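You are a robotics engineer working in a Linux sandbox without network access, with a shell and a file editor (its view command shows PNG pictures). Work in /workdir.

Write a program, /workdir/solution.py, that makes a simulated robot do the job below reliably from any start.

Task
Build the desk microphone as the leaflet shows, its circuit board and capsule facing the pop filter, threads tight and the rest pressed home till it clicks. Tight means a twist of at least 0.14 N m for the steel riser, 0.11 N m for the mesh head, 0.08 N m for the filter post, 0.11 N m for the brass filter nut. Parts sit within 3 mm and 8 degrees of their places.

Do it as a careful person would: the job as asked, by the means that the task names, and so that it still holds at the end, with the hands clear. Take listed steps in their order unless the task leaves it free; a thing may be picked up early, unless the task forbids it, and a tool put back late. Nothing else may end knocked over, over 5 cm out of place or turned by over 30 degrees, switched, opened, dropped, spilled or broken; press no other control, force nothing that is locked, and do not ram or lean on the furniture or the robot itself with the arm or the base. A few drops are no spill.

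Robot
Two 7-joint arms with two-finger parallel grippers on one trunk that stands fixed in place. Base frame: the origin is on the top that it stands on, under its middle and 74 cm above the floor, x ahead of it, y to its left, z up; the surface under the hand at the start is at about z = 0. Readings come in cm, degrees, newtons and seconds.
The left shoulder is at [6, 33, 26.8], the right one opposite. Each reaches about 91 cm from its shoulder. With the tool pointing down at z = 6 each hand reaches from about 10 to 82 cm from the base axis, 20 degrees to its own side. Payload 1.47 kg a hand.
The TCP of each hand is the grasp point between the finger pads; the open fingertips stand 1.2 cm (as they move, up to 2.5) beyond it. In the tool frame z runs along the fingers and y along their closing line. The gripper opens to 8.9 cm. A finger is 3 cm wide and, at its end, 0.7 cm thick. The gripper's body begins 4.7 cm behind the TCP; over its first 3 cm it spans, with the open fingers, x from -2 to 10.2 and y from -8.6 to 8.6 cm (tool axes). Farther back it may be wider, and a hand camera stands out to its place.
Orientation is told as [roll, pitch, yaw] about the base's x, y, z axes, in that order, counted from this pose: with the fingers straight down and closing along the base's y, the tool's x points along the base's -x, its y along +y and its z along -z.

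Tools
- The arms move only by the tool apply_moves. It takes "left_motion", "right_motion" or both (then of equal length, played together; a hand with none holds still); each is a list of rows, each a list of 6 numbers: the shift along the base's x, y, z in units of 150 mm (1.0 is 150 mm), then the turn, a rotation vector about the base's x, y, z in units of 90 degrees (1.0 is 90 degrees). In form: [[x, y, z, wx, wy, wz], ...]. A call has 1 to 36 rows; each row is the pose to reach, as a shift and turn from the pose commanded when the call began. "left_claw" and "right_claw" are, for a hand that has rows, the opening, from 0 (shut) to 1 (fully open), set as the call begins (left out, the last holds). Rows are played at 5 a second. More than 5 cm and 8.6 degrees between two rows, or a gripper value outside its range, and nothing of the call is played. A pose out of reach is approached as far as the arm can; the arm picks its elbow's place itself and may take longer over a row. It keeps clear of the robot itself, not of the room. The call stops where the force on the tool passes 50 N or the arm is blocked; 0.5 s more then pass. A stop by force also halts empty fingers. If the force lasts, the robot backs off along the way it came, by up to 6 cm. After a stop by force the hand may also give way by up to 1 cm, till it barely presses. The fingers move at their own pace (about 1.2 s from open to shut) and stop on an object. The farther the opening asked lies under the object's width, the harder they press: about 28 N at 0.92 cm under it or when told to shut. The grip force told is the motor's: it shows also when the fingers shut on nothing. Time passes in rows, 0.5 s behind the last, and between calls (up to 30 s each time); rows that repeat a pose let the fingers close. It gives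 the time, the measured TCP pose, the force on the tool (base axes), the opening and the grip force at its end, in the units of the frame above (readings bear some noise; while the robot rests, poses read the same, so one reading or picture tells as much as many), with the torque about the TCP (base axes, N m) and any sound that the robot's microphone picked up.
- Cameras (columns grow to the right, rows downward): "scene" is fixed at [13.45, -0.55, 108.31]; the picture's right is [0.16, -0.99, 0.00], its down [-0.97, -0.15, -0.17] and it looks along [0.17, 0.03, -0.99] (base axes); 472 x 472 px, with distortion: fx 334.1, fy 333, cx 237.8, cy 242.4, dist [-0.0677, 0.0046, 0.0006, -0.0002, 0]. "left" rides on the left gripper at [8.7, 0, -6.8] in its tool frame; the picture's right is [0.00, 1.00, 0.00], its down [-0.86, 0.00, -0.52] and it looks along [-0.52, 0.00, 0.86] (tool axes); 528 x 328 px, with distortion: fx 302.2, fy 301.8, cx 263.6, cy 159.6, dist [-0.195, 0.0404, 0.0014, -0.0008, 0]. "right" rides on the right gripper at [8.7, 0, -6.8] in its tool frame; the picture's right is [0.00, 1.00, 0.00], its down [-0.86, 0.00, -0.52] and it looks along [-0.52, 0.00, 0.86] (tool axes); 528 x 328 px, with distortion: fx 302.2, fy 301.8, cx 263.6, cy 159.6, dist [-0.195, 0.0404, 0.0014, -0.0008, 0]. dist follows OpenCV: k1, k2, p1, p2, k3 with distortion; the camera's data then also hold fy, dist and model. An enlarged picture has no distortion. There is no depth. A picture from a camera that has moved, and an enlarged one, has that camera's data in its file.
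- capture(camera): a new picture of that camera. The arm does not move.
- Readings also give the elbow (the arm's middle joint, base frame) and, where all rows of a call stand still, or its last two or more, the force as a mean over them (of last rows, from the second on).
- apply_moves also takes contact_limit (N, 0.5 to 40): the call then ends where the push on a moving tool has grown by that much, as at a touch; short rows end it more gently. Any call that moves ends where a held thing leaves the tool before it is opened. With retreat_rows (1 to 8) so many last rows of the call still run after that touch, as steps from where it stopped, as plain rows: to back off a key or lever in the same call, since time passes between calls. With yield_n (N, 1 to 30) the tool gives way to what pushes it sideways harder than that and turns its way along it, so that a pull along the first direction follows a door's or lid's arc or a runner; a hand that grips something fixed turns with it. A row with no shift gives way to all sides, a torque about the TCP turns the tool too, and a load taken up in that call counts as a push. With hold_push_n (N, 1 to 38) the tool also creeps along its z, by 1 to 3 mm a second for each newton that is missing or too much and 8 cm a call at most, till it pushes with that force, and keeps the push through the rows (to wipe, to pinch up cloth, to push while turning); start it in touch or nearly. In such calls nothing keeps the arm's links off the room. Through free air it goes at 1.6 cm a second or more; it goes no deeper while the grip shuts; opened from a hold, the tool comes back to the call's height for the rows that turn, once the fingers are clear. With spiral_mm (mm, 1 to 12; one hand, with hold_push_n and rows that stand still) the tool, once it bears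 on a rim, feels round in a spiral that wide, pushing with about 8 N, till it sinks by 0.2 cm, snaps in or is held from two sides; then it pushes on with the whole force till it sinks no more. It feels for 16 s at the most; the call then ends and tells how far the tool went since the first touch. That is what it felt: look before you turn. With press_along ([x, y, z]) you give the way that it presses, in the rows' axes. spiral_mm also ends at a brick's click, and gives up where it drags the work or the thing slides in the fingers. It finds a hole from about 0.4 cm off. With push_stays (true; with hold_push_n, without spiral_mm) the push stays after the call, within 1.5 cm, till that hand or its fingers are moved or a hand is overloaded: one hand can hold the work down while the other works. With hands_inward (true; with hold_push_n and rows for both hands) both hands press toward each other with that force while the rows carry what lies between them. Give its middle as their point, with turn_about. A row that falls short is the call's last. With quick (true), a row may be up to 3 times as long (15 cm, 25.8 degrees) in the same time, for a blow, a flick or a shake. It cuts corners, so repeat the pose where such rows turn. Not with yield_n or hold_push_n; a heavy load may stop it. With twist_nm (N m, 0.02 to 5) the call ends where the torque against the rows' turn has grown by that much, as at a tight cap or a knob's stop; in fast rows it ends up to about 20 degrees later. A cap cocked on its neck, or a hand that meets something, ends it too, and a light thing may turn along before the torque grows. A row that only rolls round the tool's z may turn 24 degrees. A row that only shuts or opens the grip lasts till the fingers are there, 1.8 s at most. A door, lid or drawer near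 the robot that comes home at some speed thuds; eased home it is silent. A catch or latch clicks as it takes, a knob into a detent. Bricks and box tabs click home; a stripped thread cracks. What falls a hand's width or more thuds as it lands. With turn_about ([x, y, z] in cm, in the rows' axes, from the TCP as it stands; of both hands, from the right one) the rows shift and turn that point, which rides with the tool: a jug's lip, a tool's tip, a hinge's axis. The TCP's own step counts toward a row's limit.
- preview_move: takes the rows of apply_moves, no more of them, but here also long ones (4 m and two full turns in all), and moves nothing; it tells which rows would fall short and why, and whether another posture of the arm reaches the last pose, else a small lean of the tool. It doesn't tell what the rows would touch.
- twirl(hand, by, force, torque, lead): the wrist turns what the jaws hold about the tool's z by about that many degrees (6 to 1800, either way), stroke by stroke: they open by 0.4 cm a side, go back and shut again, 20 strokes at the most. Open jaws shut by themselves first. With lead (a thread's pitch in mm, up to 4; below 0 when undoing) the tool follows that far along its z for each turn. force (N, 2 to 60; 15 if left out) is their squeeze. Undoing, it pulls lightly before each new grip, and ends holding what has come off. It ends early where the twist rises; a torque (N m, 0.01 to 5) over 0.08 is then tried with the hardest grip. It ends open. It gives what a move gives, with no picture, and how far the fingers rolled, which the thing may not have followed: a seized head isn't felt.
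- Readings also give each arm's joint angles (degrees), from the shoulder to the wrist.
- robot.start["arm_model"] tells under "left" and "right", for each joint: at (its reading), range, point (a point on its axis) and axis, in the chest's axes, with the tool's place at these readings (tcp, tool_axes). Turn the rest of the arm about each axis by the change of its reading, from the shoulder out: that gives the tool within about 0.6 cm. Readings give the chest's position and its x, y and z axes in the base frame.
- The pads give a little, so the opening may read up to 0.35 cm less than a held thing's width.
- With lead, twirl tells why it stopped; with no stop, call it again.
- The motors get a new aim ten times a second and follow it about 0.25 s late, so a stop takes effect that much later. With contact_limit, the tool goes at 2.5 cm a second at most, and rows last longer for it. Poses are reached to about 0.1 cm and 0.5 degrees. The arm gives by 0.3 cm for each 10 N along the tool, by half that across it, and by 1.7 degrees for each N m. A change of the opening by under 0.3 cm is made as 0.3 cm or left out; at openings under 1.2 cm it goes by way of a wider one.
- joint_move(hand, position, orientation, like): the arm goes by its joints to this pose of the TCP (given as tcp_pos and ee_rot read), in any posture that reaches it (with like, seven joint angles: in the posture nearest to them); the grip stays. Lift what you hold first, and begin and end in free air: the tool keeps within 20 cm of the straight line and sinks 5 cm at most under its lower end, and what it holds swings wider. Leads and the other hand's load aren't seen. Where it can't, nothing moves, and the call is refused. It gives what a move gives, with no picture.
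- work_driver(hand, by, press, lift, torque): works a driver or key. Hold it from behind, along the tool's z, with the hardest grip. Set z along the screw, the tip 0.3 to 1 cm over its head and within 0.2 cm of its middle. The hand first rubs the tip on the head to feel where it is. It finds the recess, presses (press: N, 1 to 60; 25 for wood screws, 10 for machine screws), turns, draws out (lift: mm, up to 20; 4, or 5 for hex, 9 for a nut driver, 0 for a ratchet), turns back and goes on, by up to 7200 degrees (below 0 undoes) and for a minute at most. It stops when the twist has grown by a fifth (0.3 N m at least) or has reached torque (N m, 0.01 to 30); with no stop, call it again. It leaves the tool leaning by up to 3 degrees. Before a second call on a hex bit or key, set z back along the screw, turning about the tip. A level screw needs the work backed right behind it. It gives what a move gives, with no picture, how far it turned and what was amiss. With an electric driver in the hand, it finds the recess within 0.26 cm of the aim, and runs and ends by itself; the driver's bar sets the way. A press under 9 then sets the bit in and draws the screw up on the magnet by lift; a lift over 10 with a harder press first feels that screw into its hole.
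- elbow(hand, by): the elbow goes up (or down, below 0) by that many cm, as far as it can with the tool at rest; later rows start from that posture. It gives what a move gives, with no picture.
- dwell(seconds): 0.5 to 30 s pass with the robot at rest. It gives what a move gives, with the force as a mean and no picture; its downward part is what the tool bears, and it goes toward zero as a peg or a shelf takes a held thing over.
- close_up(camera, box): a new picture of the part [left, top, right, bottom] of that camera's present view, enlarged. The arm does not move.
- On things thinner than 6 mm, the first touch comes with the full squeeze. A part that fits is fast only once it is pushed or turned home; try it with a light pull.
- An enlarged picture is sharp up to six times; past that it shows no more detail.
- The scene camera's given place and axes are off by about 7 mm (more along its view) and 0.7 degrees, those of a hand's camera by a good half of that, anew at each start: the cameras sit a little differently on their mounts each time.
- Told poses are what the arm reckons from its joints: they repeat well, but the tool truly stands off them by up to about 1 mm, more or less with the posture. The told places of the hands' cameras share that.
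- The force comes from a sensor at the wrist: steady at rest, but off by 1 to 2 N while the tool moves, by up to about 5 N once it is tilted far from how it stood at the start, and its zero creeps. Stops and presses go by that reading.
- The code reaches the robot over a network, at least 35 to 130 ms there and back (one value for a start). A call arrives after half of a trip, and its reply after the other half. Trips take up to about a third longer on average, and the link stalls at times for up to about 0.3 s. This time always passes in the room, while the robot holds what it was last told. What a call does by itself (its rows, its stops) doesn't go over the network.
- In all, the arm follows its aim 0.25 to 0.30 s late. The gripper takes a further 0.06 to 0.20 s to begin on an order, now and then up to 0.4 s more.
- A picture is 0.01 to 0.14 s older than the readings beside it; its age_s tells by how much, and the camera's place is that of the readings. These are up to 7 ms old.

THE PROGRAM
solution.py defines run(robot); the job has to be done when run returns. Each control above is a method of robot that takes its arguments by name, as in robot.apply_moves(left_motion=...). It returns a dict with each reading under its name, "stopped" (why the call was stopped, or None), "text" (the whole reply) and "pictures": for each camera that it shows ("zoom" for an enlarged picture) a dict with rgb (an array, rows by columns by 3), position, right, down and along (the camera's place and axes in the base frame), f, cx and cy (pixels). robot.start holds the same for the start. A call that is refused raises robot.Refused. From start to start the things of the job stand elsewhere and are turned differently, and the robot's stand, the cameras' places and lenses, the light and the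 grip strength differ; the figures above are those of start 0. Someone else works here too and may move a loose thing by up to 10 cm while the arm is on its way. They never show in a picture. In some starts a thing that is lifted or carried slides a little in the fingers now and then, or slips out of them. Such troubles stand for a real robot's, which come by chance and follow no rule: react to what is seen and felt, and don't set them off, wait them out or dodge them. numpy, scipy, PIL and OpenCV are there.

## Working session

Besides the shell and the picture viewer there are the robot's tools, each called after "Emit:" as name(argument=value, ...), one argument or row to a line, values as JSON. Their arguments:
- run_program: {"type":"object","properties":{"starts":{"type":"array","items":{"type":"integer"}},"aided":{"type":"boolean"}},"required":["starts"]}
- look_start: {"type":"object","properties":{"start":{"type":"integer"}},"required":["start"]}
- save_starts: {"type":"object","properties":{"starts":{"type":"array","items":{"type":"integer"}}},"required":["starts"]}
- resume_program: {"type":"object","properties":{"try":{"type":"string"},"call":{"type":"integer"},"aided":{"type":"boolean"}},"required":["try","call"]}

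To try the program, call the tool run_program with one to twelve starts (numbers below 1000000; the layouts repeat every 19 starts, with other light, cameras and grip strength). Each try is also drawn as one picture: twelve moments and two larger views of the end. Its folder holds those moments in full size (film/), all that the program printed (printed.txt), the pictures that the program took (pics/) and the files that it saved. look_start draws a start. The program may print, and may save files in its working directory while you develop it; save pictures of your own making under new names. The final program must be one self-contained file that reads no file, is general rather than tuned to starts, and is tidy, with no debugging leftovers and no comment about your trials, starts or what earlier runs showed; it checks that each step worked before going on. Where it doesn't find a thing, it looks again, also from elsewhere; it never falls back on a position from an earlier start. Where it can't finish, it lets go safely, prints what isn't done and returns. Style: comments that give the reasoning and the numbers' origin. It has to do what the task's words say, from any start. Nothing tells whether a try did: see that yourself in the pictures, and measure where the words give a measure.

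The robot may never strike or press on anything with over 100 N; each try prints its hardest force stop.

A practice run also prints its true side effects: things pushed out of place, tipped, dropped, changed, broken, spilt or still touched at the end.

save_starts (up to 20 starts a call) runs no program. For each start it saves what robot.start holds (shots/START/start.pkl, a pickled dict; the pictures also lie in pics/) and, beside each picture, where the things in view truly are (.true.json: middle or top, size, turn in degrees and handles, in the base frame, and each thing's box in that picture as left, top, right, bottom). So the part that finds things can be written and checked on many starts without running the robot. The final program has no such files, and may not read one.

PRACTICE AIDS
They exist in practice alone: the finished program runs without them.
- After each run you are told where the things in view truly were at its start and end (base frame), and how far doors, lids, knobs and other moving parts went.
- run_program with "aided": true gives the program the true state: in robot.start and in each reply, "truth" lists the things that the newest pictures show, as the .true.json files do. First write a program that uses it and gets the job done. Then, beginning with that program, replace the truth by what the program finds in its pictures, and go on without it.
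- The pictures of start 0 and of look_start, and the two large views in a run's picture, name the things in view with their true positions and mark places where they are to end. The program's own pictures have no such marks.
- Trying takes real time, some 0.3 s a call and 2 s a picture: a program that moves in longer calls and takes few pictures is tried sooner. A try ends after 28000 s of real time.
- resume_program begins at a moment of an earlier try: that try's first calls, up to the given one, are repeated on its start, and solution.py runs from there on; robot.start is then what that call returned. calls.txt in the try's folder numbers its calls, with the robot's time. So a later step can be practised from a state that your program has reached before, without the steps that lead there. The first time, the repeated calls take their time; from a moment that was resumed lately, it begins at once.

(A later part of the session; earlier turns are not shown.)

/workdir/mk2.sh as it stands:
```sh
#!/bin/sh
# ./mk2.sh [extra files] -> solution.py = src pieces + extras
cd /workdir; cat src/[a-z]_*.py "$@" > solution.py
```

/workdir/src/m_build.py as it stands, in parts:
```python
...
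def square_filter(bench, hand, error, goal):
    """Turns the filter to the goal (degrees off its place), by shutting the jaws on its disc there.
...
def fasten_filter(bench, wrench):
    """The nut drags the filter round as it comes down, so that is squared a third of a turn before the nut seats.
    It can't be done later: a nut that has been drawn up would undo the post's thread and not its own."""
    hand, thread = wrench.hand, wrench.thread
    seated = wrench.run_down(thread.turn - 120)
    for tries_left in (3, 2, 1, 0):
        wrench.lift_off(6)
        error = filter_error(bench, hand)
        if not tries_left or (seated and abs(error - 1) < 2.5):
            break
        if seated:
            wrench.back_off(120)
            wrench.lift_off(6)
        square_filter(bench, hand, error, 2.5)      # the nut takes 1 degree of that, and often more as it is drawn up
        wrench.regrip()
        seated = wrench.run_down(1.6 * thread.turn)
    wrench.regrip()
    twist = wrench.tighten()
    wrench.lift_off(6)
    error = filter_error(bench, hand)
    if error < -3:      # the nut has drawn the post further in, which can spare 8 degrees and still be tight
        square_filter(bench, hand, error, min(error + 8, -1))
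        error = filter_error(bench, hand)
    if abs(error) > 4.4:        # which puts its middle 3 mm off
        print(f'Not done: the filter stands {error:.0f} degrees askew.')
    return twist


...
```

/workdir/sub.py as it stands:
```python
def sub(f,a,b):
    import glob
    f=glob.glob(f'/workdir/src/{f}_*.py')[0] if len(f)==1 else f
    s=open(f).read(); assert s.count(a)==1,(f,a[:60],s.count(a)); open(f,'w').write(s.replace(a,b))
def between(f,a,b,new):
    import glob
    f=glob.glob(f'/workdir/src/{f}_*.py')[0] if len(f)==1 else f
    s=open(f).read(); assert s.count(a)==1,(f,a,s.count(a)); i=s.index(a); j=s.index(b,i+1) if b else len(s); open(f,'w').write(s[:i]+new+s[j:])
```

```bash
cd /workdir; cat spy.py
```

```text
# ---------------- development only ----------------
import pickle, sys, time, traceback, os, builtins
np.set_printoptions(precision=2, suppress=True, linewidth=200)
class S: truth = {}; n = 0; t = 0; views = []; bench = None; stack = []; seen = {}
def log(*a):
    with open('log.txt', 'a') as f: builtins.print(f'[{S.n} {S.t:.0f}s]', *a, file=f)
def detail(*a):
    with open('detail.txt', 'a') as f: builtins.print(f'[{S.n} {S.t:.0f}s]', *a, file=f)
def print(*a):
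    log('##', *a); detail('##', *a)
def _name(t):
    return t['name'].split()[-1]
class Spy:
    def __init__(self, robot):
        self.r, self.start, self.Refused = robot, robot.start, robot.Refused
    def __getattr__(self, name):
        f = getattr(self.r, name)
        def g(**k):
            S.n += 1
            try: r = f(**k)
            except self.Refused as e:
                detail(name, 'REFUSED', e); raise
            S.t = r.get('time_s', S.t)
            if r.get('truth'):
                S.truth = {_name(t): t for t in r['truth']}
                for n, t in S.truth.items():
                    old = S.seen.get(n); S.seen[n] = t
                    busy = S.bench and (n == getattr(S, 'part', None) and any(x in S.stack for x in ('build_in', 'put_down')))
                    if old and 'centre' in t and not busy and np.linalg.norm(np.subtract(t['centre'], old['centre'])) > 0.35:
                        log('   MOVES', n, old['centre'], '->', t['centre'], 'tilt', t.get('tilt'), '/'.join(S.stack))
            if name in ('apply_moves', 'joint_move', 'dwell'):
                side = k.get('hand') or ('left' if 'left_motion' in k else 'right' if 'right_motion' in k else S.side); S.side = side
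                opts = {a: (round(b, 2) if isinstance(b, float) else b) for a, b in k.items() if not a.endswith('motion') and a not in ('position', 'orientation', 'like', 'hand')}
                t = S.truth.get(getattr(S, 'part', None), {})
                heard = [l for l in r['text'].split('\n') if l.startswith('heard')]
                detail(S.stack[-1:] and S.stack[-1], name[0], side[0], len(k.get(side + '_motion', [])), opts, np.array(r[side + '_tcp_pos']), np.array(r[side + '_ee_rot']).round(1),
                       'F', np.array(r[side + '_contact_force']).round(1), 'tz', r[side + '_torque'][2], 'w', r[side + '_width'], '|', t.get('centre'), t.get('yaw'), t.get('tilt'), (r['stopped'] or '')[:70], *heard, *([f"pf {[(S.truth[n]['yaw'], S.truth[n]['tilt']) for n in ('post', 'filter') if n in S.truth]}"] if getattr(S, 'part', None) == 'nut' else []))
                if heard and 'snap' not in heard[0]: log('   HEARD', *heard, '/'.join(S.stack))
                if r['stopped'] and not ({'contact_limit', 'twist_nm', 'spiral_mm'} & set(k)): log('   STOP', r['stopped'][:120], '/'.join(S.stack))
            if name == 'preview_move' and 'fall short' in r['text']: detail('preview', r['text'][-200:])
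            return r
        return g
def err(part, T, R=None):
    t = S.truth.get(part.name)
    if t is None or T is None: return 'no truth'
    d = part.centre(T) - t['centre']
    if R is not None: d = d @ R
    s = f"{d} tilt {angle_between(T[:3, 2], Z):.1f}/{t.get('tilt', 0)}"
    if part.name in ROLLS and t.get('tilt', 0) < 20: s += f" yaw {wrap(heading(T[:3, 0]) - t['yaw'], PERIOD.get(part.name, 360)):.1f}"
    return s
def spy_on(owner, name, before=None, after=None):
    f = globals()[name] if owner is None else getattr(owner, name)
    def g(*a, **k):
        S.stack.append(name)
        try:
            pre = before(*a) if before else None
            r = f(*a, **k)
            if after: after(r, pre, *a)
            return r
        finally: S.stack.pop()
    if owner is None: globals()[name] = g
    else: setattr(owner, name, g)
_view = Hand.view
def view(self, points=None, margin=1.0):
    v = _view(self, points, margin); b = S.bench
    S.views.append(dict(n=S.n, tag='/'.join(S.stack), side=self.side, jpg=cv2.imencode('.png', v.rgb)[1], f=v.focal, c=v.centre, dist=v.dist, T=self.T, mount=self.mount, cast=self.cast, opening=self.opening, q=self.q,
                        truth=S.truth, part=getattr(S, 'part', None), load=self.load and (self.load.part.name, *self.load[1:]), poses={p.name: p.T for p in [b.foot] + b.loose}, seats={p.name: s for p, s in b.seats.items()}))
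    return v
Hand.view = view
def _take(bench, plan):
    S.part = plan.part.name
    log('TAKE', plan.part.name, plan.hand.side, plan.grips.__name__, 'at', plan.grip.T[:3, 3].round(1), 'yaw %.0f lean %.0f' % (yaw_of(plan.grip.T), angle_between(plan.grip.T[:3, 2], -Z)), 'w %.2f/%.2f' % (plan.grip.width, plan.opening))
spy_on(None, 'take', _take, lambda r, pre, b, p: log('   taken w', p.hand.opening, err(p.part, p.hand.T @ p.hand.load.G, p.hand.T[:3, :3])))
spy_on(Bench, 'confirm', None, lambda r, pre, b, h, p, riv: log('   confirm', p.name, r, len(riv), '%.2f' % p.merit, err(p, p.T, h.T[:3, :3])))
spy_on(Bench, 'identify', None, lambda r, pre, b, h, parts, o, at, *a: None if len(a) > 1 else log('   identify', at.round(0)[:2], r and f'{r.name} {r.merit:.2f} {err(r, r.T)}'))
spy_on(Hand, 'calibrate', None, lambda r, pre, h: log('   calibrate', h.side, r, (inv(TOLD_MOUNT) @ h.mount)[:3, 3], rotvec(inv(TOLD_MOUNT) @ h.mount), h.cast))
spy_on(None, 'measure_foot', None, lambda r, pre, b, h: log('   foot %.2f' % r, err(b.foot, b.foot.T, h.T[:3, :3])))
spy_on(None, 'measure_held', lambda h, *a: err(h.load.part, h.T @ h.load.G, h.T[:3, :3]), lambda r, pre, h, *a: log('   held %.2f' % r, pre, '->', err(h.load.part, h.T @ h.load.G, h.T[:3, :3])))
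def _target(r, pre, b, h, step):
    t = S.truth.get('foot')
    if t: log('   target %.2f' % r[1], (apply(r[0], [*step.xy, 0]) - (np.multiply(t['centre'], [1, 1, 0]) + rot(Z, t['yaw']) @ [step.xy[0] - 1.9, step.xy[1] - 1.0, 0])) @ h.T[:3, :3])
spy_on(None, 'measure_target', None, _target)
spy_on(None, 'insert', lambda h, s, z: S.n, lambda r, pre, h, s, z: log('   inserted', r, 'in', S.n - pre, 'calls; z %.2f' % ((h.T @ h.load.G)[2, 3] - s.sits), err(h.load.part, h.T @ h.load.G, h.T[:3, :3])))
def _built(r, pre, b, h):
    t = S.truth.get(S.part, {}); p = [p for p in b.seats if p.name == S.part][0]
    log('   BUILT', S.part, err(p, b.foot.T @ b.seats[p]))
spy_on(None, 'build_in', None, _built)
spy_on(None, 'put_down', None, lambda r, pre, b, h: log('   put down', [err(p, p.T) + str(p.centre().round(0)) for p in b.loose if p.name == S.part]))
for _n in ('carry', 'measure_seated', 'square_filter', 'aim', 'press', 'let_go', 'snap_in'): spy_on(None, _n)
for _n in ('look', 'search', 'withdraw', 'park'): spy_on(Bench, _n)
spy_on(None, 'shut_in', None, lambda r, pre, b: log('   shut in', [p.name for p in r]))
spy_on(None, 'press', None, lambda r, pre, h, z: r or log('   NO CLICK'))
for _n in ('run_down', 'draw_up', 'regrip', 'back_off'): spy_on(Wrench, _n)
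def _fe(r, pre, b, h):
    t, f = S.truth.get('filter'), S.truth.get('foot')
    log('   filter_error %.1f' % r, t and f and (wrap(t['yaw'] - f['yaw']), t['tilt']))
spy_on(None, 'filter_error', None, _fe)
def _survey(r, pre, b): np.save('clutter.npy', b.clutter.filled)
spy_on(Bench, 'survey', None, _survey)
def final():
    f = S.seen.get('foot'); out = []
    if not f: return
    R = rot(Z, f['yaw']); o = np.multiply(f['centre'], [1, 1, 0]) - R @ [1.9, 1.0, 0]
    for name, step in STEPS.items():
        t = S.seen.get(name)
        if t is None: out.append(name + ':unseen'); continue
        d = (np.array(t['centre']) - o) @ R - Part(name).middle - [*step.xy, step.home]
        out.append(f"{name} {d.round(1)} t{t['tilt']}" + (f" y{wrap(t['yaw'] - f['yaw'], PERIOD.get(name, 360)):.0f}" if name in ROLLS else ''))
    log('FINAL', '; '.join(out))
_init = Bench.__init__
def init(self, robot):
    _init(self, robot); S.bench = self
Bench.__init__ = init
_run = run
def run(robot):
    t0 = time.time()
    try: _run(Spy(robot))
    except Exception: log('CRASH', traceback.format_exc()[-1500:])
    try: final()
    except Exception: log(traceback.format_exc()[-500:])
    pickle.dump(S.views, open('views.pkl', 'wb'))
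    log('END real %.0f s cpu %.0f s' % (time.time() - t0, time.process_time()), len(S.views), 'views')
```

```bash
cd /workdir; for s in 1 2 3 8 14 16 17 9; do echo "== $s" $(grep -E 'filter_error' runs/036_start$s/log.txt | cut -d']' -f2); done; cat src/k_plan.py
```

```text
== 1 filter_error 3.4 (5.0, 1) filter_error 1.2 (2.0, 0) filter_error 1.3 (2.0, 0)
== 2 filter_error -9.0 (-8.0, 1) filter_error 2.7 (2.0, 0) filter_error 1.8 (2.0, 0)
== 3 filter_error -11.1 (-11.0, 1) filter_error 2.3 (3.0, 0) filter_error 1.6 (2.0, 0)
== 8 filter_error -9.3 (-10.0, 1) filter_error 2.8 (1.0, 0) filter_error 2.3 (1.0, 0)
== 14 filter_error -18.4 (-17.0, 1) filter_error 1.8 (2.0, 0) filter_error 1.6 (2.0, 0)
== 16 filter_error 3.6 (3.0, 1) filter_error 1.0 (2.0, 0) filter_error 1.8 (2.0, 0)
== 17 filter_error -4.6 (-5.0, 1) filter_error 1.5 (1.0, 0) filter_error 2.2 (1.0, 0)
== 9 filter_error -15.7 (-16.0, 1) filter_error 1.2 (2.0, 0) filter_error 1.9 (1.0, 0)
# ======================================================================================
# The leaflet's steps, and how each part is held and carried.
# ======================================================================================
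# Heights are those of the part's underside over the bench, and were felt with the part in the hand.
#   home: built in;  sits: gone in, before it is pressed or screwed;  rim: the top of what it goes onto;
#   sight: from here the camera sees that top under the part;
#   width: of the part between the jaws;  tips: the fingertips' height over its underside.
# A part that snaps is held just over a shoulder: the fingers slide at about the force that it takes.
Step = namedtuple('Step', 'xy home sits rim sight width tips')
MAIN = (0, 0)
STEPS = {
    'riser': Step(MAIN, 1.6, 2.15, 2.7, 5.3, 2.2, 1.5),
    'mount': Step(MAIN, 5.62, 5.75, 6.6, 10.8, 4.6, 1.6),
    'frame': Step(MAIN, 7.27, 7.38, 8.11, 13.6, 3.2, 2.7),
    'board': Step(MAIN, 9.77, 9.77, 13.87, 16.9, 1.6, 0.2),
    'sleeve': Step(MAIN, 9.27, 9.27, 13.87, 18.9, 4.04, 2.5),
    'deck': Step(MAIN, 13.87, 14.0, 14.27, 19.3, 3.28, 0.85),
    'capsule': Step(MAIN, 15.87, 16.0, 16.67, 19.7, 0.9, 1.2),
    'ring': Step(MAIN, 14.57, 14.57, 19.7, 21.2, 4.16, 0.12),
    'head': Step(MAIN, 15.17, 15.5, 19.7, 22.2, 4.0, 2.5),
    'post': Step(POST_XY, 1.6, 1.95, 2.4, 6.8, 1.35, 9.9),
    'filter': Step(POST_XY, 13.75, 13.75, 16.0, 21.5, 0.56, 3.9),
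    'nut': Step(POST_XY, 14.9, 15.4, 16.0, 18.7, 2.0, 0.55),
}
SNAPS = ('mount', 'frame', 'deck', 'capsule')       # the other plain parts have no catch, and lie home by their weight

# turn: degrees till it seats;  stroke: the longest one;  rate: N m for each degree from there on (all felt by hand);
# tight: the task's twist;  goal: the twist aimed at, half as much again, which is about what the fingers can bear.
Thread = namedtuple('Thread', 'turn stroke rate tight goal')
THREADS = {'riser': Thread(1060, 150, 0.01, 0.14, 0.2), 'head': Thread(1060, 150, 0.02, 0.11, 0.18),
           'post': Thread(1060, 150, 0.01, 0.08, 0.18), 'nut': Thread(2160, 60, 0.015, 0.11, 0.16)}

# Where a part that is out of upright is taken to be turned: a stretch of even width near its balance point.
WAISTS = {'riser': (0, 0, 2.6), 'mount': (0, 0, 0.9), 'frame': (0, 0, 1.25), 'board': (0, 0, 2.8),
          'sleeve': (0, 0, 2.5), 'deck': (0, 0, 1.2), 'capsule': (0, 0, 2.45), 'ring': (0, 0, 0.3),
          'head': (0, 0, 3.0), 'post': (0, 0, 5.0), 'filter': (0, -5.62, 4.38), 'nut': (0, 0, 0.9)}
STEEPEST = 66           # degrees of the tool's pitch on the bench; at 68 its cable guard touches
LEAST_SLACK = 0.8       # cm by which the jaws are at least wider than a part as they pass it

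# A way to take a part: the tool's pose, the opening on the part, the part's axes when it is put down again.
Grip = namedtuple('Grip', 'T width R merit')


def hold_of(name):
    """The tool's pose in a part's axes when it is held from above to be built in. The jaws lie on the
    frame's rails, and on the faces of the board, the capsule and the filter (there near its balance point)."""
    step = STEPS[name]
    return pose([0, -4.83 * (name == 'filter'), step.tips + tip_reach(step.width)],
                tool_axes(-90 * (name in ('board', 'capsule', 'filter'))))


def building_grips(part):
    return [Grip(part.T @ spin @ hold_of(part.name), STEPS[part.name].width, part.T[:3, :3], 0) for spin in part.spins()]


def side_grip(part, point, R, turn=0, drop=0.0):
    """The grip with the tool's axes R on this point of a part that is then pitched by turn; None if there is none.
    The point comes as far inside the pads as it can with the fingertips off the bench, both when the part is
    taken and when it is let go, so high over the bench as drop."""
    pitch = rot(R[:, 1], turn)
    after = part.resting(pitch @ part.T[:3, :3], drop * Z)
    aside, deep = (a.ravel() for a in np.mgrid[-1.3:1.31:0.1, 0.1:1.55:0.05])
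    merit = np.minimum(np.minimum(deep, 1.55 - np.abs(aside)), 1.0) + 0.02 * (deep - np.abs(aside))
    for axes, height in ((R, point[2]), (pitch @ R, apply(after @ inv(part.T), point)[2])):
        merit[height - axes[2, 0] * aside + axes[2, 2] * deep - 1.55 * abs(axes[2, 0]) < 0.1] = 0
    best = merit.argmax()
    local = (apply(part.T, part.points) - point) @ R + [aside[best], 0, -deep[best]]
    across = local[(np.abs(local[:, 0]) < 1.55) & (local[:, 2] < 0) & (local[:, 2] > -4), 1]
    if merit[best] < 0.1 or len(across) == 0 or np.ptp(across) > FULL_OPENING - LEAST_SLACK - 0.2:
        return None
    width = np.ptp(across)
    T = pose(point + R @ [-aside[best], across.min() + width / 2, deep[best] - tip_reach(width)], R)
    if gap(T, hand_shape(width + LEAST_SLACK), balls(apply(part.T, part.cloud), 0)) < 0.1:
        return None
    return Grip(T, width, after[:3, :3], 3 * merit[best])


def turning_grips(part):
    """The hand leans toward the part's top as it takes it, and the other way as it puts it down upright.
    A part that is upside down gets as far as lying, and is then taken again."""
    tilt, grips = part.tilt(), []
    point = apply(part.T, WAISTS[part.name])
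    point[2] += 0.25 * (point[2] < 0.8)         # the rim of a flat disc is held in its upper half
    tops = range(0, 360, 30) if tilt > 175 else [heading(part.T[:3, 2])]
    if part.name in EITHER_END:
        tops = [tops[0], tops[0] + 180]
    ways = {(np.clip(round(tilt) - pitch, 0, 35), STEEPEST, 0.0) for pitch in (45, 60, STEEPEST)}
    if part.height < 1.5 and tilt > 70:         # so flat that it is let go just over the bench, and tips the rest of the way
        ways = [(12, STEEPEST, 0.6), (20, STEEPEST, 0.8)] if tilt > 175 else [(10, 60, 0.4), (20, 52, 0.4)]
    for top in tops:
        for lean, pitch, drop in ways:
            turn = min(tilt, lean + pitch)
            grip = side_grip(part, point, tool_axes(top + 180, -lean), turn, drop)
            if grip:
                grips.append(grip._replace(merit=grip.merit - 0.05 * (tilt - turn) - 0.01 * (turn - lean)))
    return grips


def shifting_grips(part):
    """Any way to take a part just to put it down elsewhere: also by its ends, or with the hand leaning."""
    if part.tilt() < 5:
        step = STEPS[part.name]
        holds = [part.T @ spin @ hold_of(part.name) for spin in part.spins()]
        places = [(T[:3, 3] * [1, 1, 0] + Z * min(step.tips + 0.9, part.height - 0.2), yaw_of(T) + half)
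                  for T in holds for half in (0, 180)[:1 + (part.name == 'filter')]]
    else:
        waist, top = apply(part.T, WAISTS[part.name]), heading(part.T[:3, 2])
        places = [(waist, top), (waist, top + 180), (part.centre(), top + 90), (part.centre(), top - 90)]
    grips = [(side_grip(part, point, tool_axes(yaw, pitch)), abs(pitch) / 20 + (k > 1 and part.tilt() > 5))
             for k, (point, yaw) in enumerate(places) for pitch in (0, -20, 20, -35, 40)]
    return [grip._replace(merit=-cost) for grip, cost in grips if grip]


def next_grips(part):
    return building_grips(part) if part.tilt() < 5 else turning_grips(part)


def seat_goals(bench, hand, load):
    """The ways to build the held part in, best first. Each is a list of the tool's poses: for sighting
    the target, at home, and along the stroke of a thread."""
    part, step = load.part, STEPS[load.part.name]
    beneath = [built for built in bench.seats if STEPS[built.name].xy == step.xy and built.name != 'filter']
    things = bench.things(hand, [part, bench.foot] + beneath)
    shape = hand_shape(step.width + 1.0)
    # The filter is squared later on, so it may go on askew where the wrist is at its limit.
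    spins = [pose(R=rot(Z, angle)) for angle in (0, 12, -12)] if part.name == 'filter' else part.spins()
    homes = [bench.foot.T @ pose([*step.xy, step.home]) @ spin @ inv(load.G) for spin in spins]
    sights = [shifted(T, Z * (step.sight - step.home)) for T in homes]
    rooms = np.array([gap(T, shape, things) for T in homes])
    longest = THREADS[part.name].stroke // SPIN if part.name in THREADS else 0
    options = []
    for k in np.flatnonzero(rooms > 0.1):
        if is_clear(way(sights[k], homes[k]), shape, things, 0.0):
            for steps in {longest, longest * 2 // 3, longest // 2, longest // 3}:
                stroke = np.arange(k, k - steps - 1, -1) % len(homes)       # clockwise, seen from above
                if rooms[stroke].min() > 0.1:
                    merit = min(rooms[stroke].min(), 2.5) + 0.3 * steps - 3 * (part.name == 'filter' and k > 0)
                    options.append((merit, [sights[k]] + [homes[i] for i in stroke]))
    return [poses for _, poses in sorted(options, key=lambda option: -option[0])]


def bench_goals(bench, hand, load):
    """The ways to put the held part down, on free spots from which it can be taken further."""
    part, things = load.part, bench.things(hand, [load.part])
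    low = things[things[:, 2] < 25]
    spots = np.mgrid[20:57:3.0, -45:46:3.0, 0:1].reshape(3, -1).T
    free = ((cdist(spots[:, :2], low[:, :2]) - low[:, 3]).min(1) - part.size / 2).clip(max=7)
    # An arm works best 28 to 48 cm from its shoulder; that holds for this one, and for the one nearer the foot.
    builder = min(bench.hands, key=lambda each: each.strain(bench.foot.T[:3, 3]))
    cost = (hand.strain(spots) + builder.strain(spots) - free + 0.05 * np.linalg.norm(spots - part.centre(), axis=1)
            + 0.3 * (22 - np.linalg.norm(spots - bench.foot.centre(), axis=1)).clip(min=0))
    shape, tried = hand_shape(load.width + 1.6), []
    for k in np.argsort(cost):
        if free[k] < 1.5 or len(tried) >= 12 or any(np.linalg.norm(spots[k] - spot) < 6 for spot in tried):
            continue
        tried.append(spots[k])
        trial = copy.copy(part)
        rests = [part.resting(rot(Z, yaw) @ load.R, spots[k]) for yaw in range(0, 360, 20)]
        # A hand that leans far keeps clear of its joints' limits when it points across the arm.
        outward = heading(spots[k] - hand.chain.shoulder)
        for trial.T in sorted(rests, key=lambda S: abs(abs(wrap(yaw_of(S @ inv(load.G)) - outward)) - 80)):
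            T = trial.T @ inv(load.G)
            if gap(T, shape, things) > 1.0 and hand.postures(T) and any(
                    gap(then.T, hand_shape(then.width + 1.6), things) > 1.0 and builder.postures(then.T)
                    for then in next_grips(trial)):
                yield [shifted(T, 2.5 * Z), T]


def carry_ways(bench, hand, q, start, load, goals, effort=40):
    """Clear ways from start to the goals, each with its goal. The hand is upright while it travels. Low ways
    come first, since they are safe for a part that slips; ways that bend forward get round the robot."""
    things = bench.things(hand, [load.part])
    shape, shoulder = hand_shape(load.width, load), hand.chain.shoulder
    lifted = shifted(start, 2 * Z)
    for goal in goals:
        end = goal[0]
        yaw = wrap(yaw_of(end) - yaw_of(start))
        swing = wrap(heading(end[:3, 3] - shoulder) - heading(start[:3, 3] - shoulder))
        for long_way in (False, True):
            wrist = q[6] + hand.outward * (yaw - 360 * np.sign(yaw) * long_way - swing - np.array([0, SPIN * (len(goal) - 2)]))
            if np.abs(wrist).max() > 180:
                continue
            leaning = int(max(angle_between(T[:3, 2], -Z) for T in (start, end)) > 10)
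            for out in (0, 10):
                for lift in (4, 8, 13, 19, 26, 33)[leaning:]:
                    A = shifted(start, Z * lift + X * out * (start[0, 3] < 32))
                    B = shifted(end, Z * max(2, A[2, 3] - end[2, 3]) + X * out * (end[0, 3] < 32))
                    poses = (through(lifted, A, upright(A)) + way(upright(A), upright(B), long_way=long_way)
                             + through(upright(B), B, shifted(end, 2 * Z), end))
                    if is_clear([lifted] + poses, shape, things):
                        if traced(hand.chain, q, poses + goal[1:], things) is not None:
                            yield way(start, lifted, 1.0) + poses, goal
                        break
            effort -= 1
        if effort <= 0:
            return


# back: from the grip to where the hand last looks;  descent: from a high pose, taken in the posture q, down to there;
# approach: from there to the grip;  onward: the ways in which the part can then be carried, as carry_ways gives them
Plan = namedtuple('Plan', 'part grips hand grip opening back descent q approach onward')


def approaches(part, grip):
    """The part is looked at once more from 7 cm back: with the tool upright, or else leaning as it will grip."""
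    top = apply(part.T, part.corners)[:, 2].max()
    back = Z * max(7, top + 4.5 - grip.T[2, 3])
    yield back, upright(shifted(grip.T, back))
    if angle_between(grip.T[:3, 2], -Z) > 10:
        for back in (grip.T[:3, 2] * back[2] / grip.T[2, 2], back):
            yield back, shifted(grip.T, back)


def plan_taking(bench, part, grips, goals):
    """The hand and the grip with which a part can be taken and brought to one of the goals; None if none can."""
    options, candidates = [], grips(part)
    for hand in bench.hands:
        things = bench.things(hand, [part])
        burden = (0.3 * (hand.strain(part.centre()) + hand.strain(bench.foot.T[:3, 3]))
                  + 1.5 * sum(hand is other for other, _ in part.shunned))
        for grip in candidates:
            room = gap(grip.T, hand_shape(grip.width + LEAST_SLACK), things)
            if room > 0.15 and not any(hand is other and alike(grip.T, T, 1, 25) for other, T in part.shunned):
                for q in hand.postures(grip.T):
                    merit = min(room, 2.5) + grip.merit - burden - 0.004 * abs(q[6]) - 0.05 * max(0, 25 - hand.chain.margin(q))
                    options.append((merit, hand, things, grip, room, q))
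    failures = dict.fromkeys(bench.hands, 0)
    for _, hand, things, grip, room, q in sorted(options, key=lambda option: -option[0]):
        opening = min(grip.width + np.clip(2 * room, LEAST_SLACK, 1.8), FULL_OPENING)
        shape, load = hand_shape(opening), Load(part, inv(grip.T) @ part.T, grip.width, grip.R)
        for back, eye in approaches(part, grip) if failures[hand] < 4 else ():
            rise = through(grip.T, shifted(grip.T, back), eye)
            q_eye = traced(hand.chain, q, rise, things) if is_clear([grip.T] + rise, shape, things, 0.0) else None
            higher = q_eye is not None and next(ways_up(hand.chain, q_eye, eye, shape, things), None)
            if higher:
                if any(carry_ways(bench, hand, q, grip.T, load, goals(bench, hand, load), 8)):
                    return Plan(part, grips, hand, grip, opening, back, ([eye] + higher[0])[::-1], higher[1],
                                rise[::-1] + [grip.T], carry_ways(bench, hand, q, grip.T, load, goals(bench, hand, load)))
                failures[hand] += 1
                break
    return None
```

View /workdir/runs/036_start1/film.png

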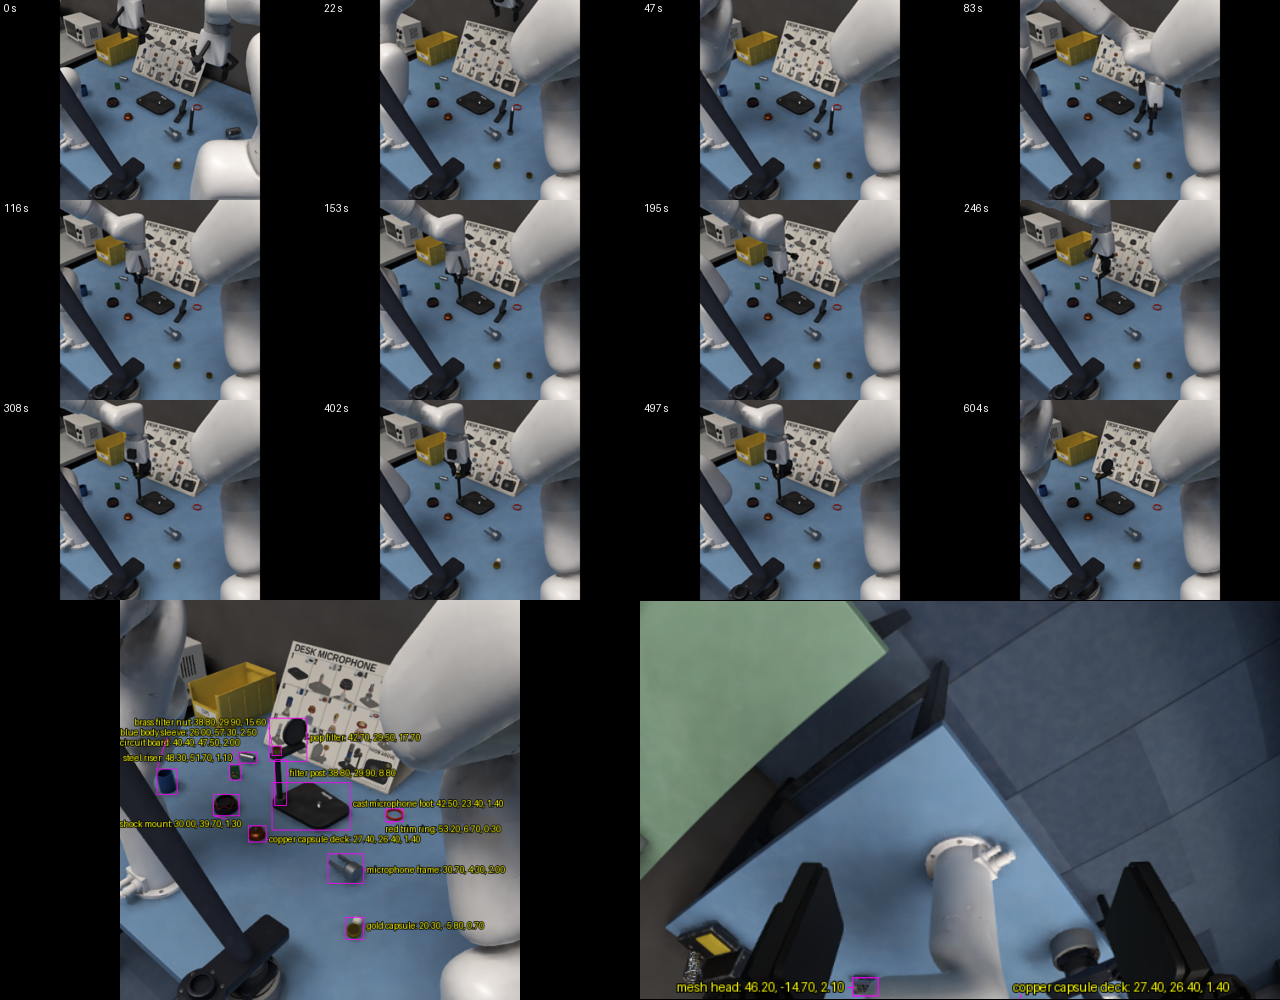

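```bash
cd /workdir; ls runs/004_start0 | head -50 | tr '\n' ' '; cat mont.py; python3 mont.py /tmp/m.png 4 0.6 runs/004_start0/p_board_*.png runs/004_start0/p_capsule_*.png; cat src/c_parts.py
```

```text
calls.txt film film.png p_board_0.pkl p_board_0.png p_board_1.pkl p_board_1.png p_board_2.pkl p_board_2.png p_board_3.pkl p_board_3.png p_capsule_0.pkl p_capsule_0.png p_capsule_1.pkl p_capsule_1.png p_capsule_2.pkl p_capsule_2.png p_capsule_3.pkl p_capsule_3.png p_deck_0.pkl p_deck_0.png p_deck_1.pkl p_deck_1.png p_deck_2.pkl p_deck_2.png p_filter_0.pkl p_filter_0.png p_filter_1.pkl p_filter_1.png p_filter_2.pkl p_filter_2.png p_filter_3.pkl p_filter_3.png p_foot_0.pkl p_foot_0.png p_foot_1.pkl p_foot_1.png p_foot_2.pkl p_foot_2.png p_foot_3.pkl p_foot_3.png p_frame_0.pkl p_frame_0.png p_frame_1.pkl p_frame_1.png p_frame_2.pkl p_frame_2.png p_frame_3.pkl p_frame_3.png p_head_0.pkl #!/usr/bin/env python3
"""mont.py out cols [scale] files... : montage"""
import sys
from PIL import Image, ImageDraw
import os
def mont(out,cols,files,scale=1.0,label=True):
    ims=[Image.open(f).convert('RGB') if isinstance(f,str) else f for f in files]
    ims=[im.resize((int(im.width*scale),int(im.height*scale)),Image.LANCZOS) if scale!=1 else im for im in ims]
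    w=max(i.width for i in ims);h=max(i.height for i in ims)
    W=Image.new('RGB',(w*cols,h*((len(ims)+cols-1)//cols)))
    for i,im in enumerate(ims):
        if label and isinstance(files[i],str): ImageDraw.Draw(im).text((3,2),os.path.basename(files[i])[:-4],fill=(255,255,0))
        W.paste(im,(w*(i%cols),h*(i//cols)))
    W.save(out)
if __name__=='__main__':
    mont(sys.argv[1],int(sys.argv[2]),sys.argv[4:],float(sys.argv[3]))
# ======================================================================================
# The kit. All sizes were measured in enlarged pictures of the parts. A part's z is its
# axis as built in, and its origin is the middle of its underside.
# ======================================================================================
POST_XY = (7.8, 5.62)       # the small stud, from the big one, in the foot's axes
FACING_X = rot(Y, 90)       # lays a disc's axis along x

SOLIDS = {
    'foot': [Prism(rounded([(-3.5, -2.8, 2.7), (7.5, -3.0, 2.5), (8.0, 5.5, 2.0), (-3.1, 2.8, 3.1)]),
                   0.35, 1.4),
             Lathe([(0, 1.4), (0.5, 1.5), (0.5, 2.6), (0.4, 2.7), (0, 2.7)], unseen=(1, 2)),
             Lathe([(0, 1.4), (0.3, 1.5), (0.3, 2.32), (0.23, 2.4), (0, 2.4)], pose([*POST_XY, 0]),
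                   unseen=(1, 2))],
    'riser': [Lathe([(0.6, 0), (1.1, 0), (1.1, 4), (0.6, 4), (0.6, 4.85), (0.45, 5), (0, 5), (0, 1.3),
                     (0.5, 1.3), (0.5, 0.1)], unseen=(8, 9))],
    'mount': [Lathe([(0, 0), (2.89, 0), (2.89, 1.48), (2.6, 1.48), (2.3, 1.0), (2.3, 2.49), (1.98, 2.49),
                     (1.98, 1.6), (0, 1.6)], unseen=(4,))],
    'frame': [Lathe([(0, 0), (1.8, 0), (1.95, 0.15), (1.95, 2), (1.7, 2), (1.7, 2.35), (1.57, 2.5), (0, 2.5)]),
              box((-0.4, 0.4), (1.1, 1.58), (2.5, 6.6)), box((-0.4, 0.4), (-1.58, -1.1), (2.5, 6.6))],
    'board': [box((-0.08, 0.08), (-1.3, 1.3), (0, 4)), box((-0.79, 0.79), (-0.79, 0.79), (0, 0.7)),
              box((-0.63, 0.63), (-0.55, 0.55), (0.7, 0.95)), box((-0.34, 0.34), (-0.59, 0.59), (2.35, 3.7))],
    'sleeve': [Lathe([(1.73, 0), (2.04, 0), (2.04, 5), (1.73, 5)])],
    'deck': [Lathe([(0, 0), (1.7, 0), (1.7, 0.4), (2, 0.4), (2, 0.7), (1.65, 0.7), (1.65, 1.83), (1.5, 2),
                    (0.3, 2), (0.3, 2.7), (0.22, 2.8), (0, 2.8)], unseen=(2, 8, 9))],
    'capsule': [Lathe([(0.39, 0), (0.9, 0), (0.9, 0.91), (0, 0.91), (0, 0.8), (0.31, 0.8), (0.31, 0.1)],
                      unseen=(5, 6)),
                Lathe([(0, -0.46), (1.28, -0.46), (1.37, -0.37), (1.37, 0.37), (1.28, 0.46), (0, 0.46)],
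                      pose([0, 0, 2.45], FACING_X))],
    'ring': [Lathe([(1.69, 0), (2.1, 0), (2.1, 0.6), (1.69, 0.6)])],
    'head': [Lathe([(1.72, 0), (2.03, 0), (2.03, 0.91), (2.03, 4.79), (1.93, 5.19), (1.34, 5.5), (0, 5.5),
                    (0, 5.1), (1.72, 4.9)], unseen=(8,))],
    'post': [Lathe([(0, 0), (1.38, 0), (1.38, 1.05), (0.65, 1.05), (0.65, 12.15), (0.25, 12.15), (0.25, 14.33),
                    (0.18, 14.4), (0, 14.4)], unseen=(6,))],
    'filter': [box((-1.09, 1.09), (-7.8, 1.1), (0, 1)),
               Lathe([(0, -0.05), (2.8, -0.05), (2.8, -0.3), (3.33, -0.3), (3.33, 0.3), (2.8, 0.3), (2.8, 0.05),
                      (0, 0.05)], pose([0, -5.62, 4.38], FACING_X)),
               Lathe([(0.3, 0.9), (0.31, 0.9), (0.31, 1)], unseen=(0, 1))],
    'nut': [Lathe([(0.27, 0), (0.8, 0), (0.8, 0.37), (1.04, 0.37), (1.04, 1.4), (0.27, 1.4)], unseen=(2,))],
}
ORDER = list(SOLIDS)        # as the leaflet's steps 1 to 13

# Parts that aren't round, with the turns about their own z in which they can lie.
ROLLS = {'foot': (), 'frame': range(0, 180, 30), 'board': (0, 90), 'capsule': (0,), 'filter': (0, 180)}
PERIOD = {'frame': 180, 'board': 180, 'capsule': 180}       # these look the same after half a turn
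SPIN = 10                                                   # round parts are tried in turns this far apart
EITHER_END = ('sleeve', 'ring')                             # plain tubes: either end may be up

# A coloured part's hue (see Colours), and the least share of its outline that shows it.
HUES = {'mount': ('red', 0.01), 'board': ('green', 0.15), 'sleeve': ('blue', 0.15), 'deck': ('orange', 0.2),
        'capsule': ('yellow', 0.03), 'ring': ('red', 0.12), 'nut': ('yellow', 0.1)}


class Part:
    """A part of the kit: its shape, the ways in which it can rest, and where it was last seen."""

    def __init__(self, name):
        self.name, self.solids = name, SOLIDS[name]
        self.T = None           # its pose; None while it is missing
        self.merit = 0.0        # how well a picture showed it there
        self.last_seen = 40 * X     # where to begin looking for it; None once it has been sought in vain
        self.shunned = []       # the (hand, pose) of grips on it that have failed
        self.corners = np.vstack([apply(s.place, s.corners()) for s in self.solids])
        low, high = self.corners.min(0), self.corners.max(0)
        self.middle, self.size, self.height = (low + high) / 2, np.linalg.norm(high - low), high[2]
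        grid = np.mgrid[tuple(slice(a + 0.01, b, 0.12) for a, b in zip(low, high))].reshape(3, -1).T
        filled = grid[np.any([s.contains(apply(inv(s.place), grid)) for s in self.solids], 0)]
        self.balance = filled.mean(0)
        self.points = np.vstack([apply(s.place, s.surface()) for s in self.solids] + [filled])
        # One of them in each 0.5 cm cube stands for it when the hand's room is checked.
        self.cloud = self.points[np.unique(np.floor(self.points / 0.5), axis=0, return_index=True)[1]]
        self.rests = [np.eye(3)] + [R for roll in ROLLS.get(name, (0,)) for R in self.rests_at(roll)]

    def rests_at(self, roll):
        """It can rest on each side of its convex outline that has its balance point above it."""
        turn = rot(Z, roll)
        hull = cv2.convexHull((self.corners @ turn.T)[:, ::2].astype(np.float32))[:, 0]
        balance = (turn @ self.balance)[::2]
        for a, b in zip(hull, np.roll(hull, -1, 0)):
            along = unit(b - a)
            tilt = np.degrees(np.arctan2(along[1], along[0])) % 360
            rise = abs((balance - a) @ (along[::-1] * [1, -1]))
            # It has to stand a tip of 4 degrees; of 10 if it is upside down, where it could fall any way.
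            steady = min((balance - a) @ along, (b - balance) @ along) > (0.07 if tilt < 179 else 0.17) * rise
            if steady and 5 < tilt < (170 if self.name in EITHER_END else 180.5) and (tilt < 179 or roll == 0):
                yield rot(Y, tilt) @ turn

    def resting(self, R, at):
        """Its pose when it rests, turned by R, with its middle above the point at."""
        p = at - R @ self.middle
        return pose([p[0], p[1], at[2] - (self.corners @ R[2]).min()], R)

    def centre(self, T=None):
        return apply(self.T if T is None else T, self.middle)

    def tilt(self):
        return angle_between(self.T[:3, 2], Z)

    def spins(self):
        """The turns about its own axis that leave it as it was."""
        step = PERIOD.get(self.name, 360 if self.name in ROLLS else SPIN)
        return [pose(R=rot(Z, angle)) for angle in range(0, 360, step)]

    def lose(self, near=None):
        self.last_seen, self.T = self.centre() if near is None else near, None
```

View /tmp/m.png

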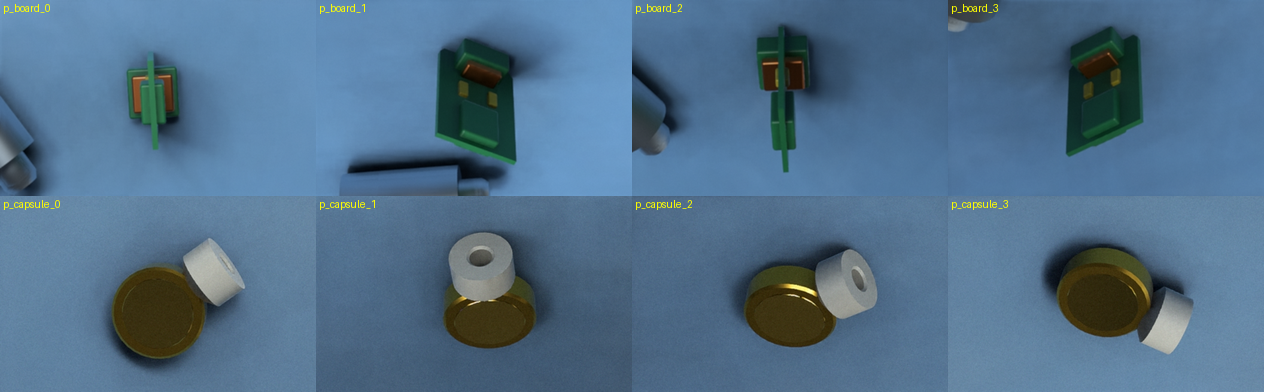

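```bash
cd /workdir; python3 - <<'E'
from sub import *
sub('m',"(seated and abs(error - 1) < 2.5)","(seated and abs(error - 0.5) < 2.2)")
sub('m',"square_filter(bench, hand, error, 2.5)      # the nut takes 1 degree of that, and often more as it is drawn up","square_filter(bench, hand, error, 1.2)      # the nut takes about that much back")
E
./mk2.sh spy.py; python3 -c "import solution"
```

```text
(no output)
```

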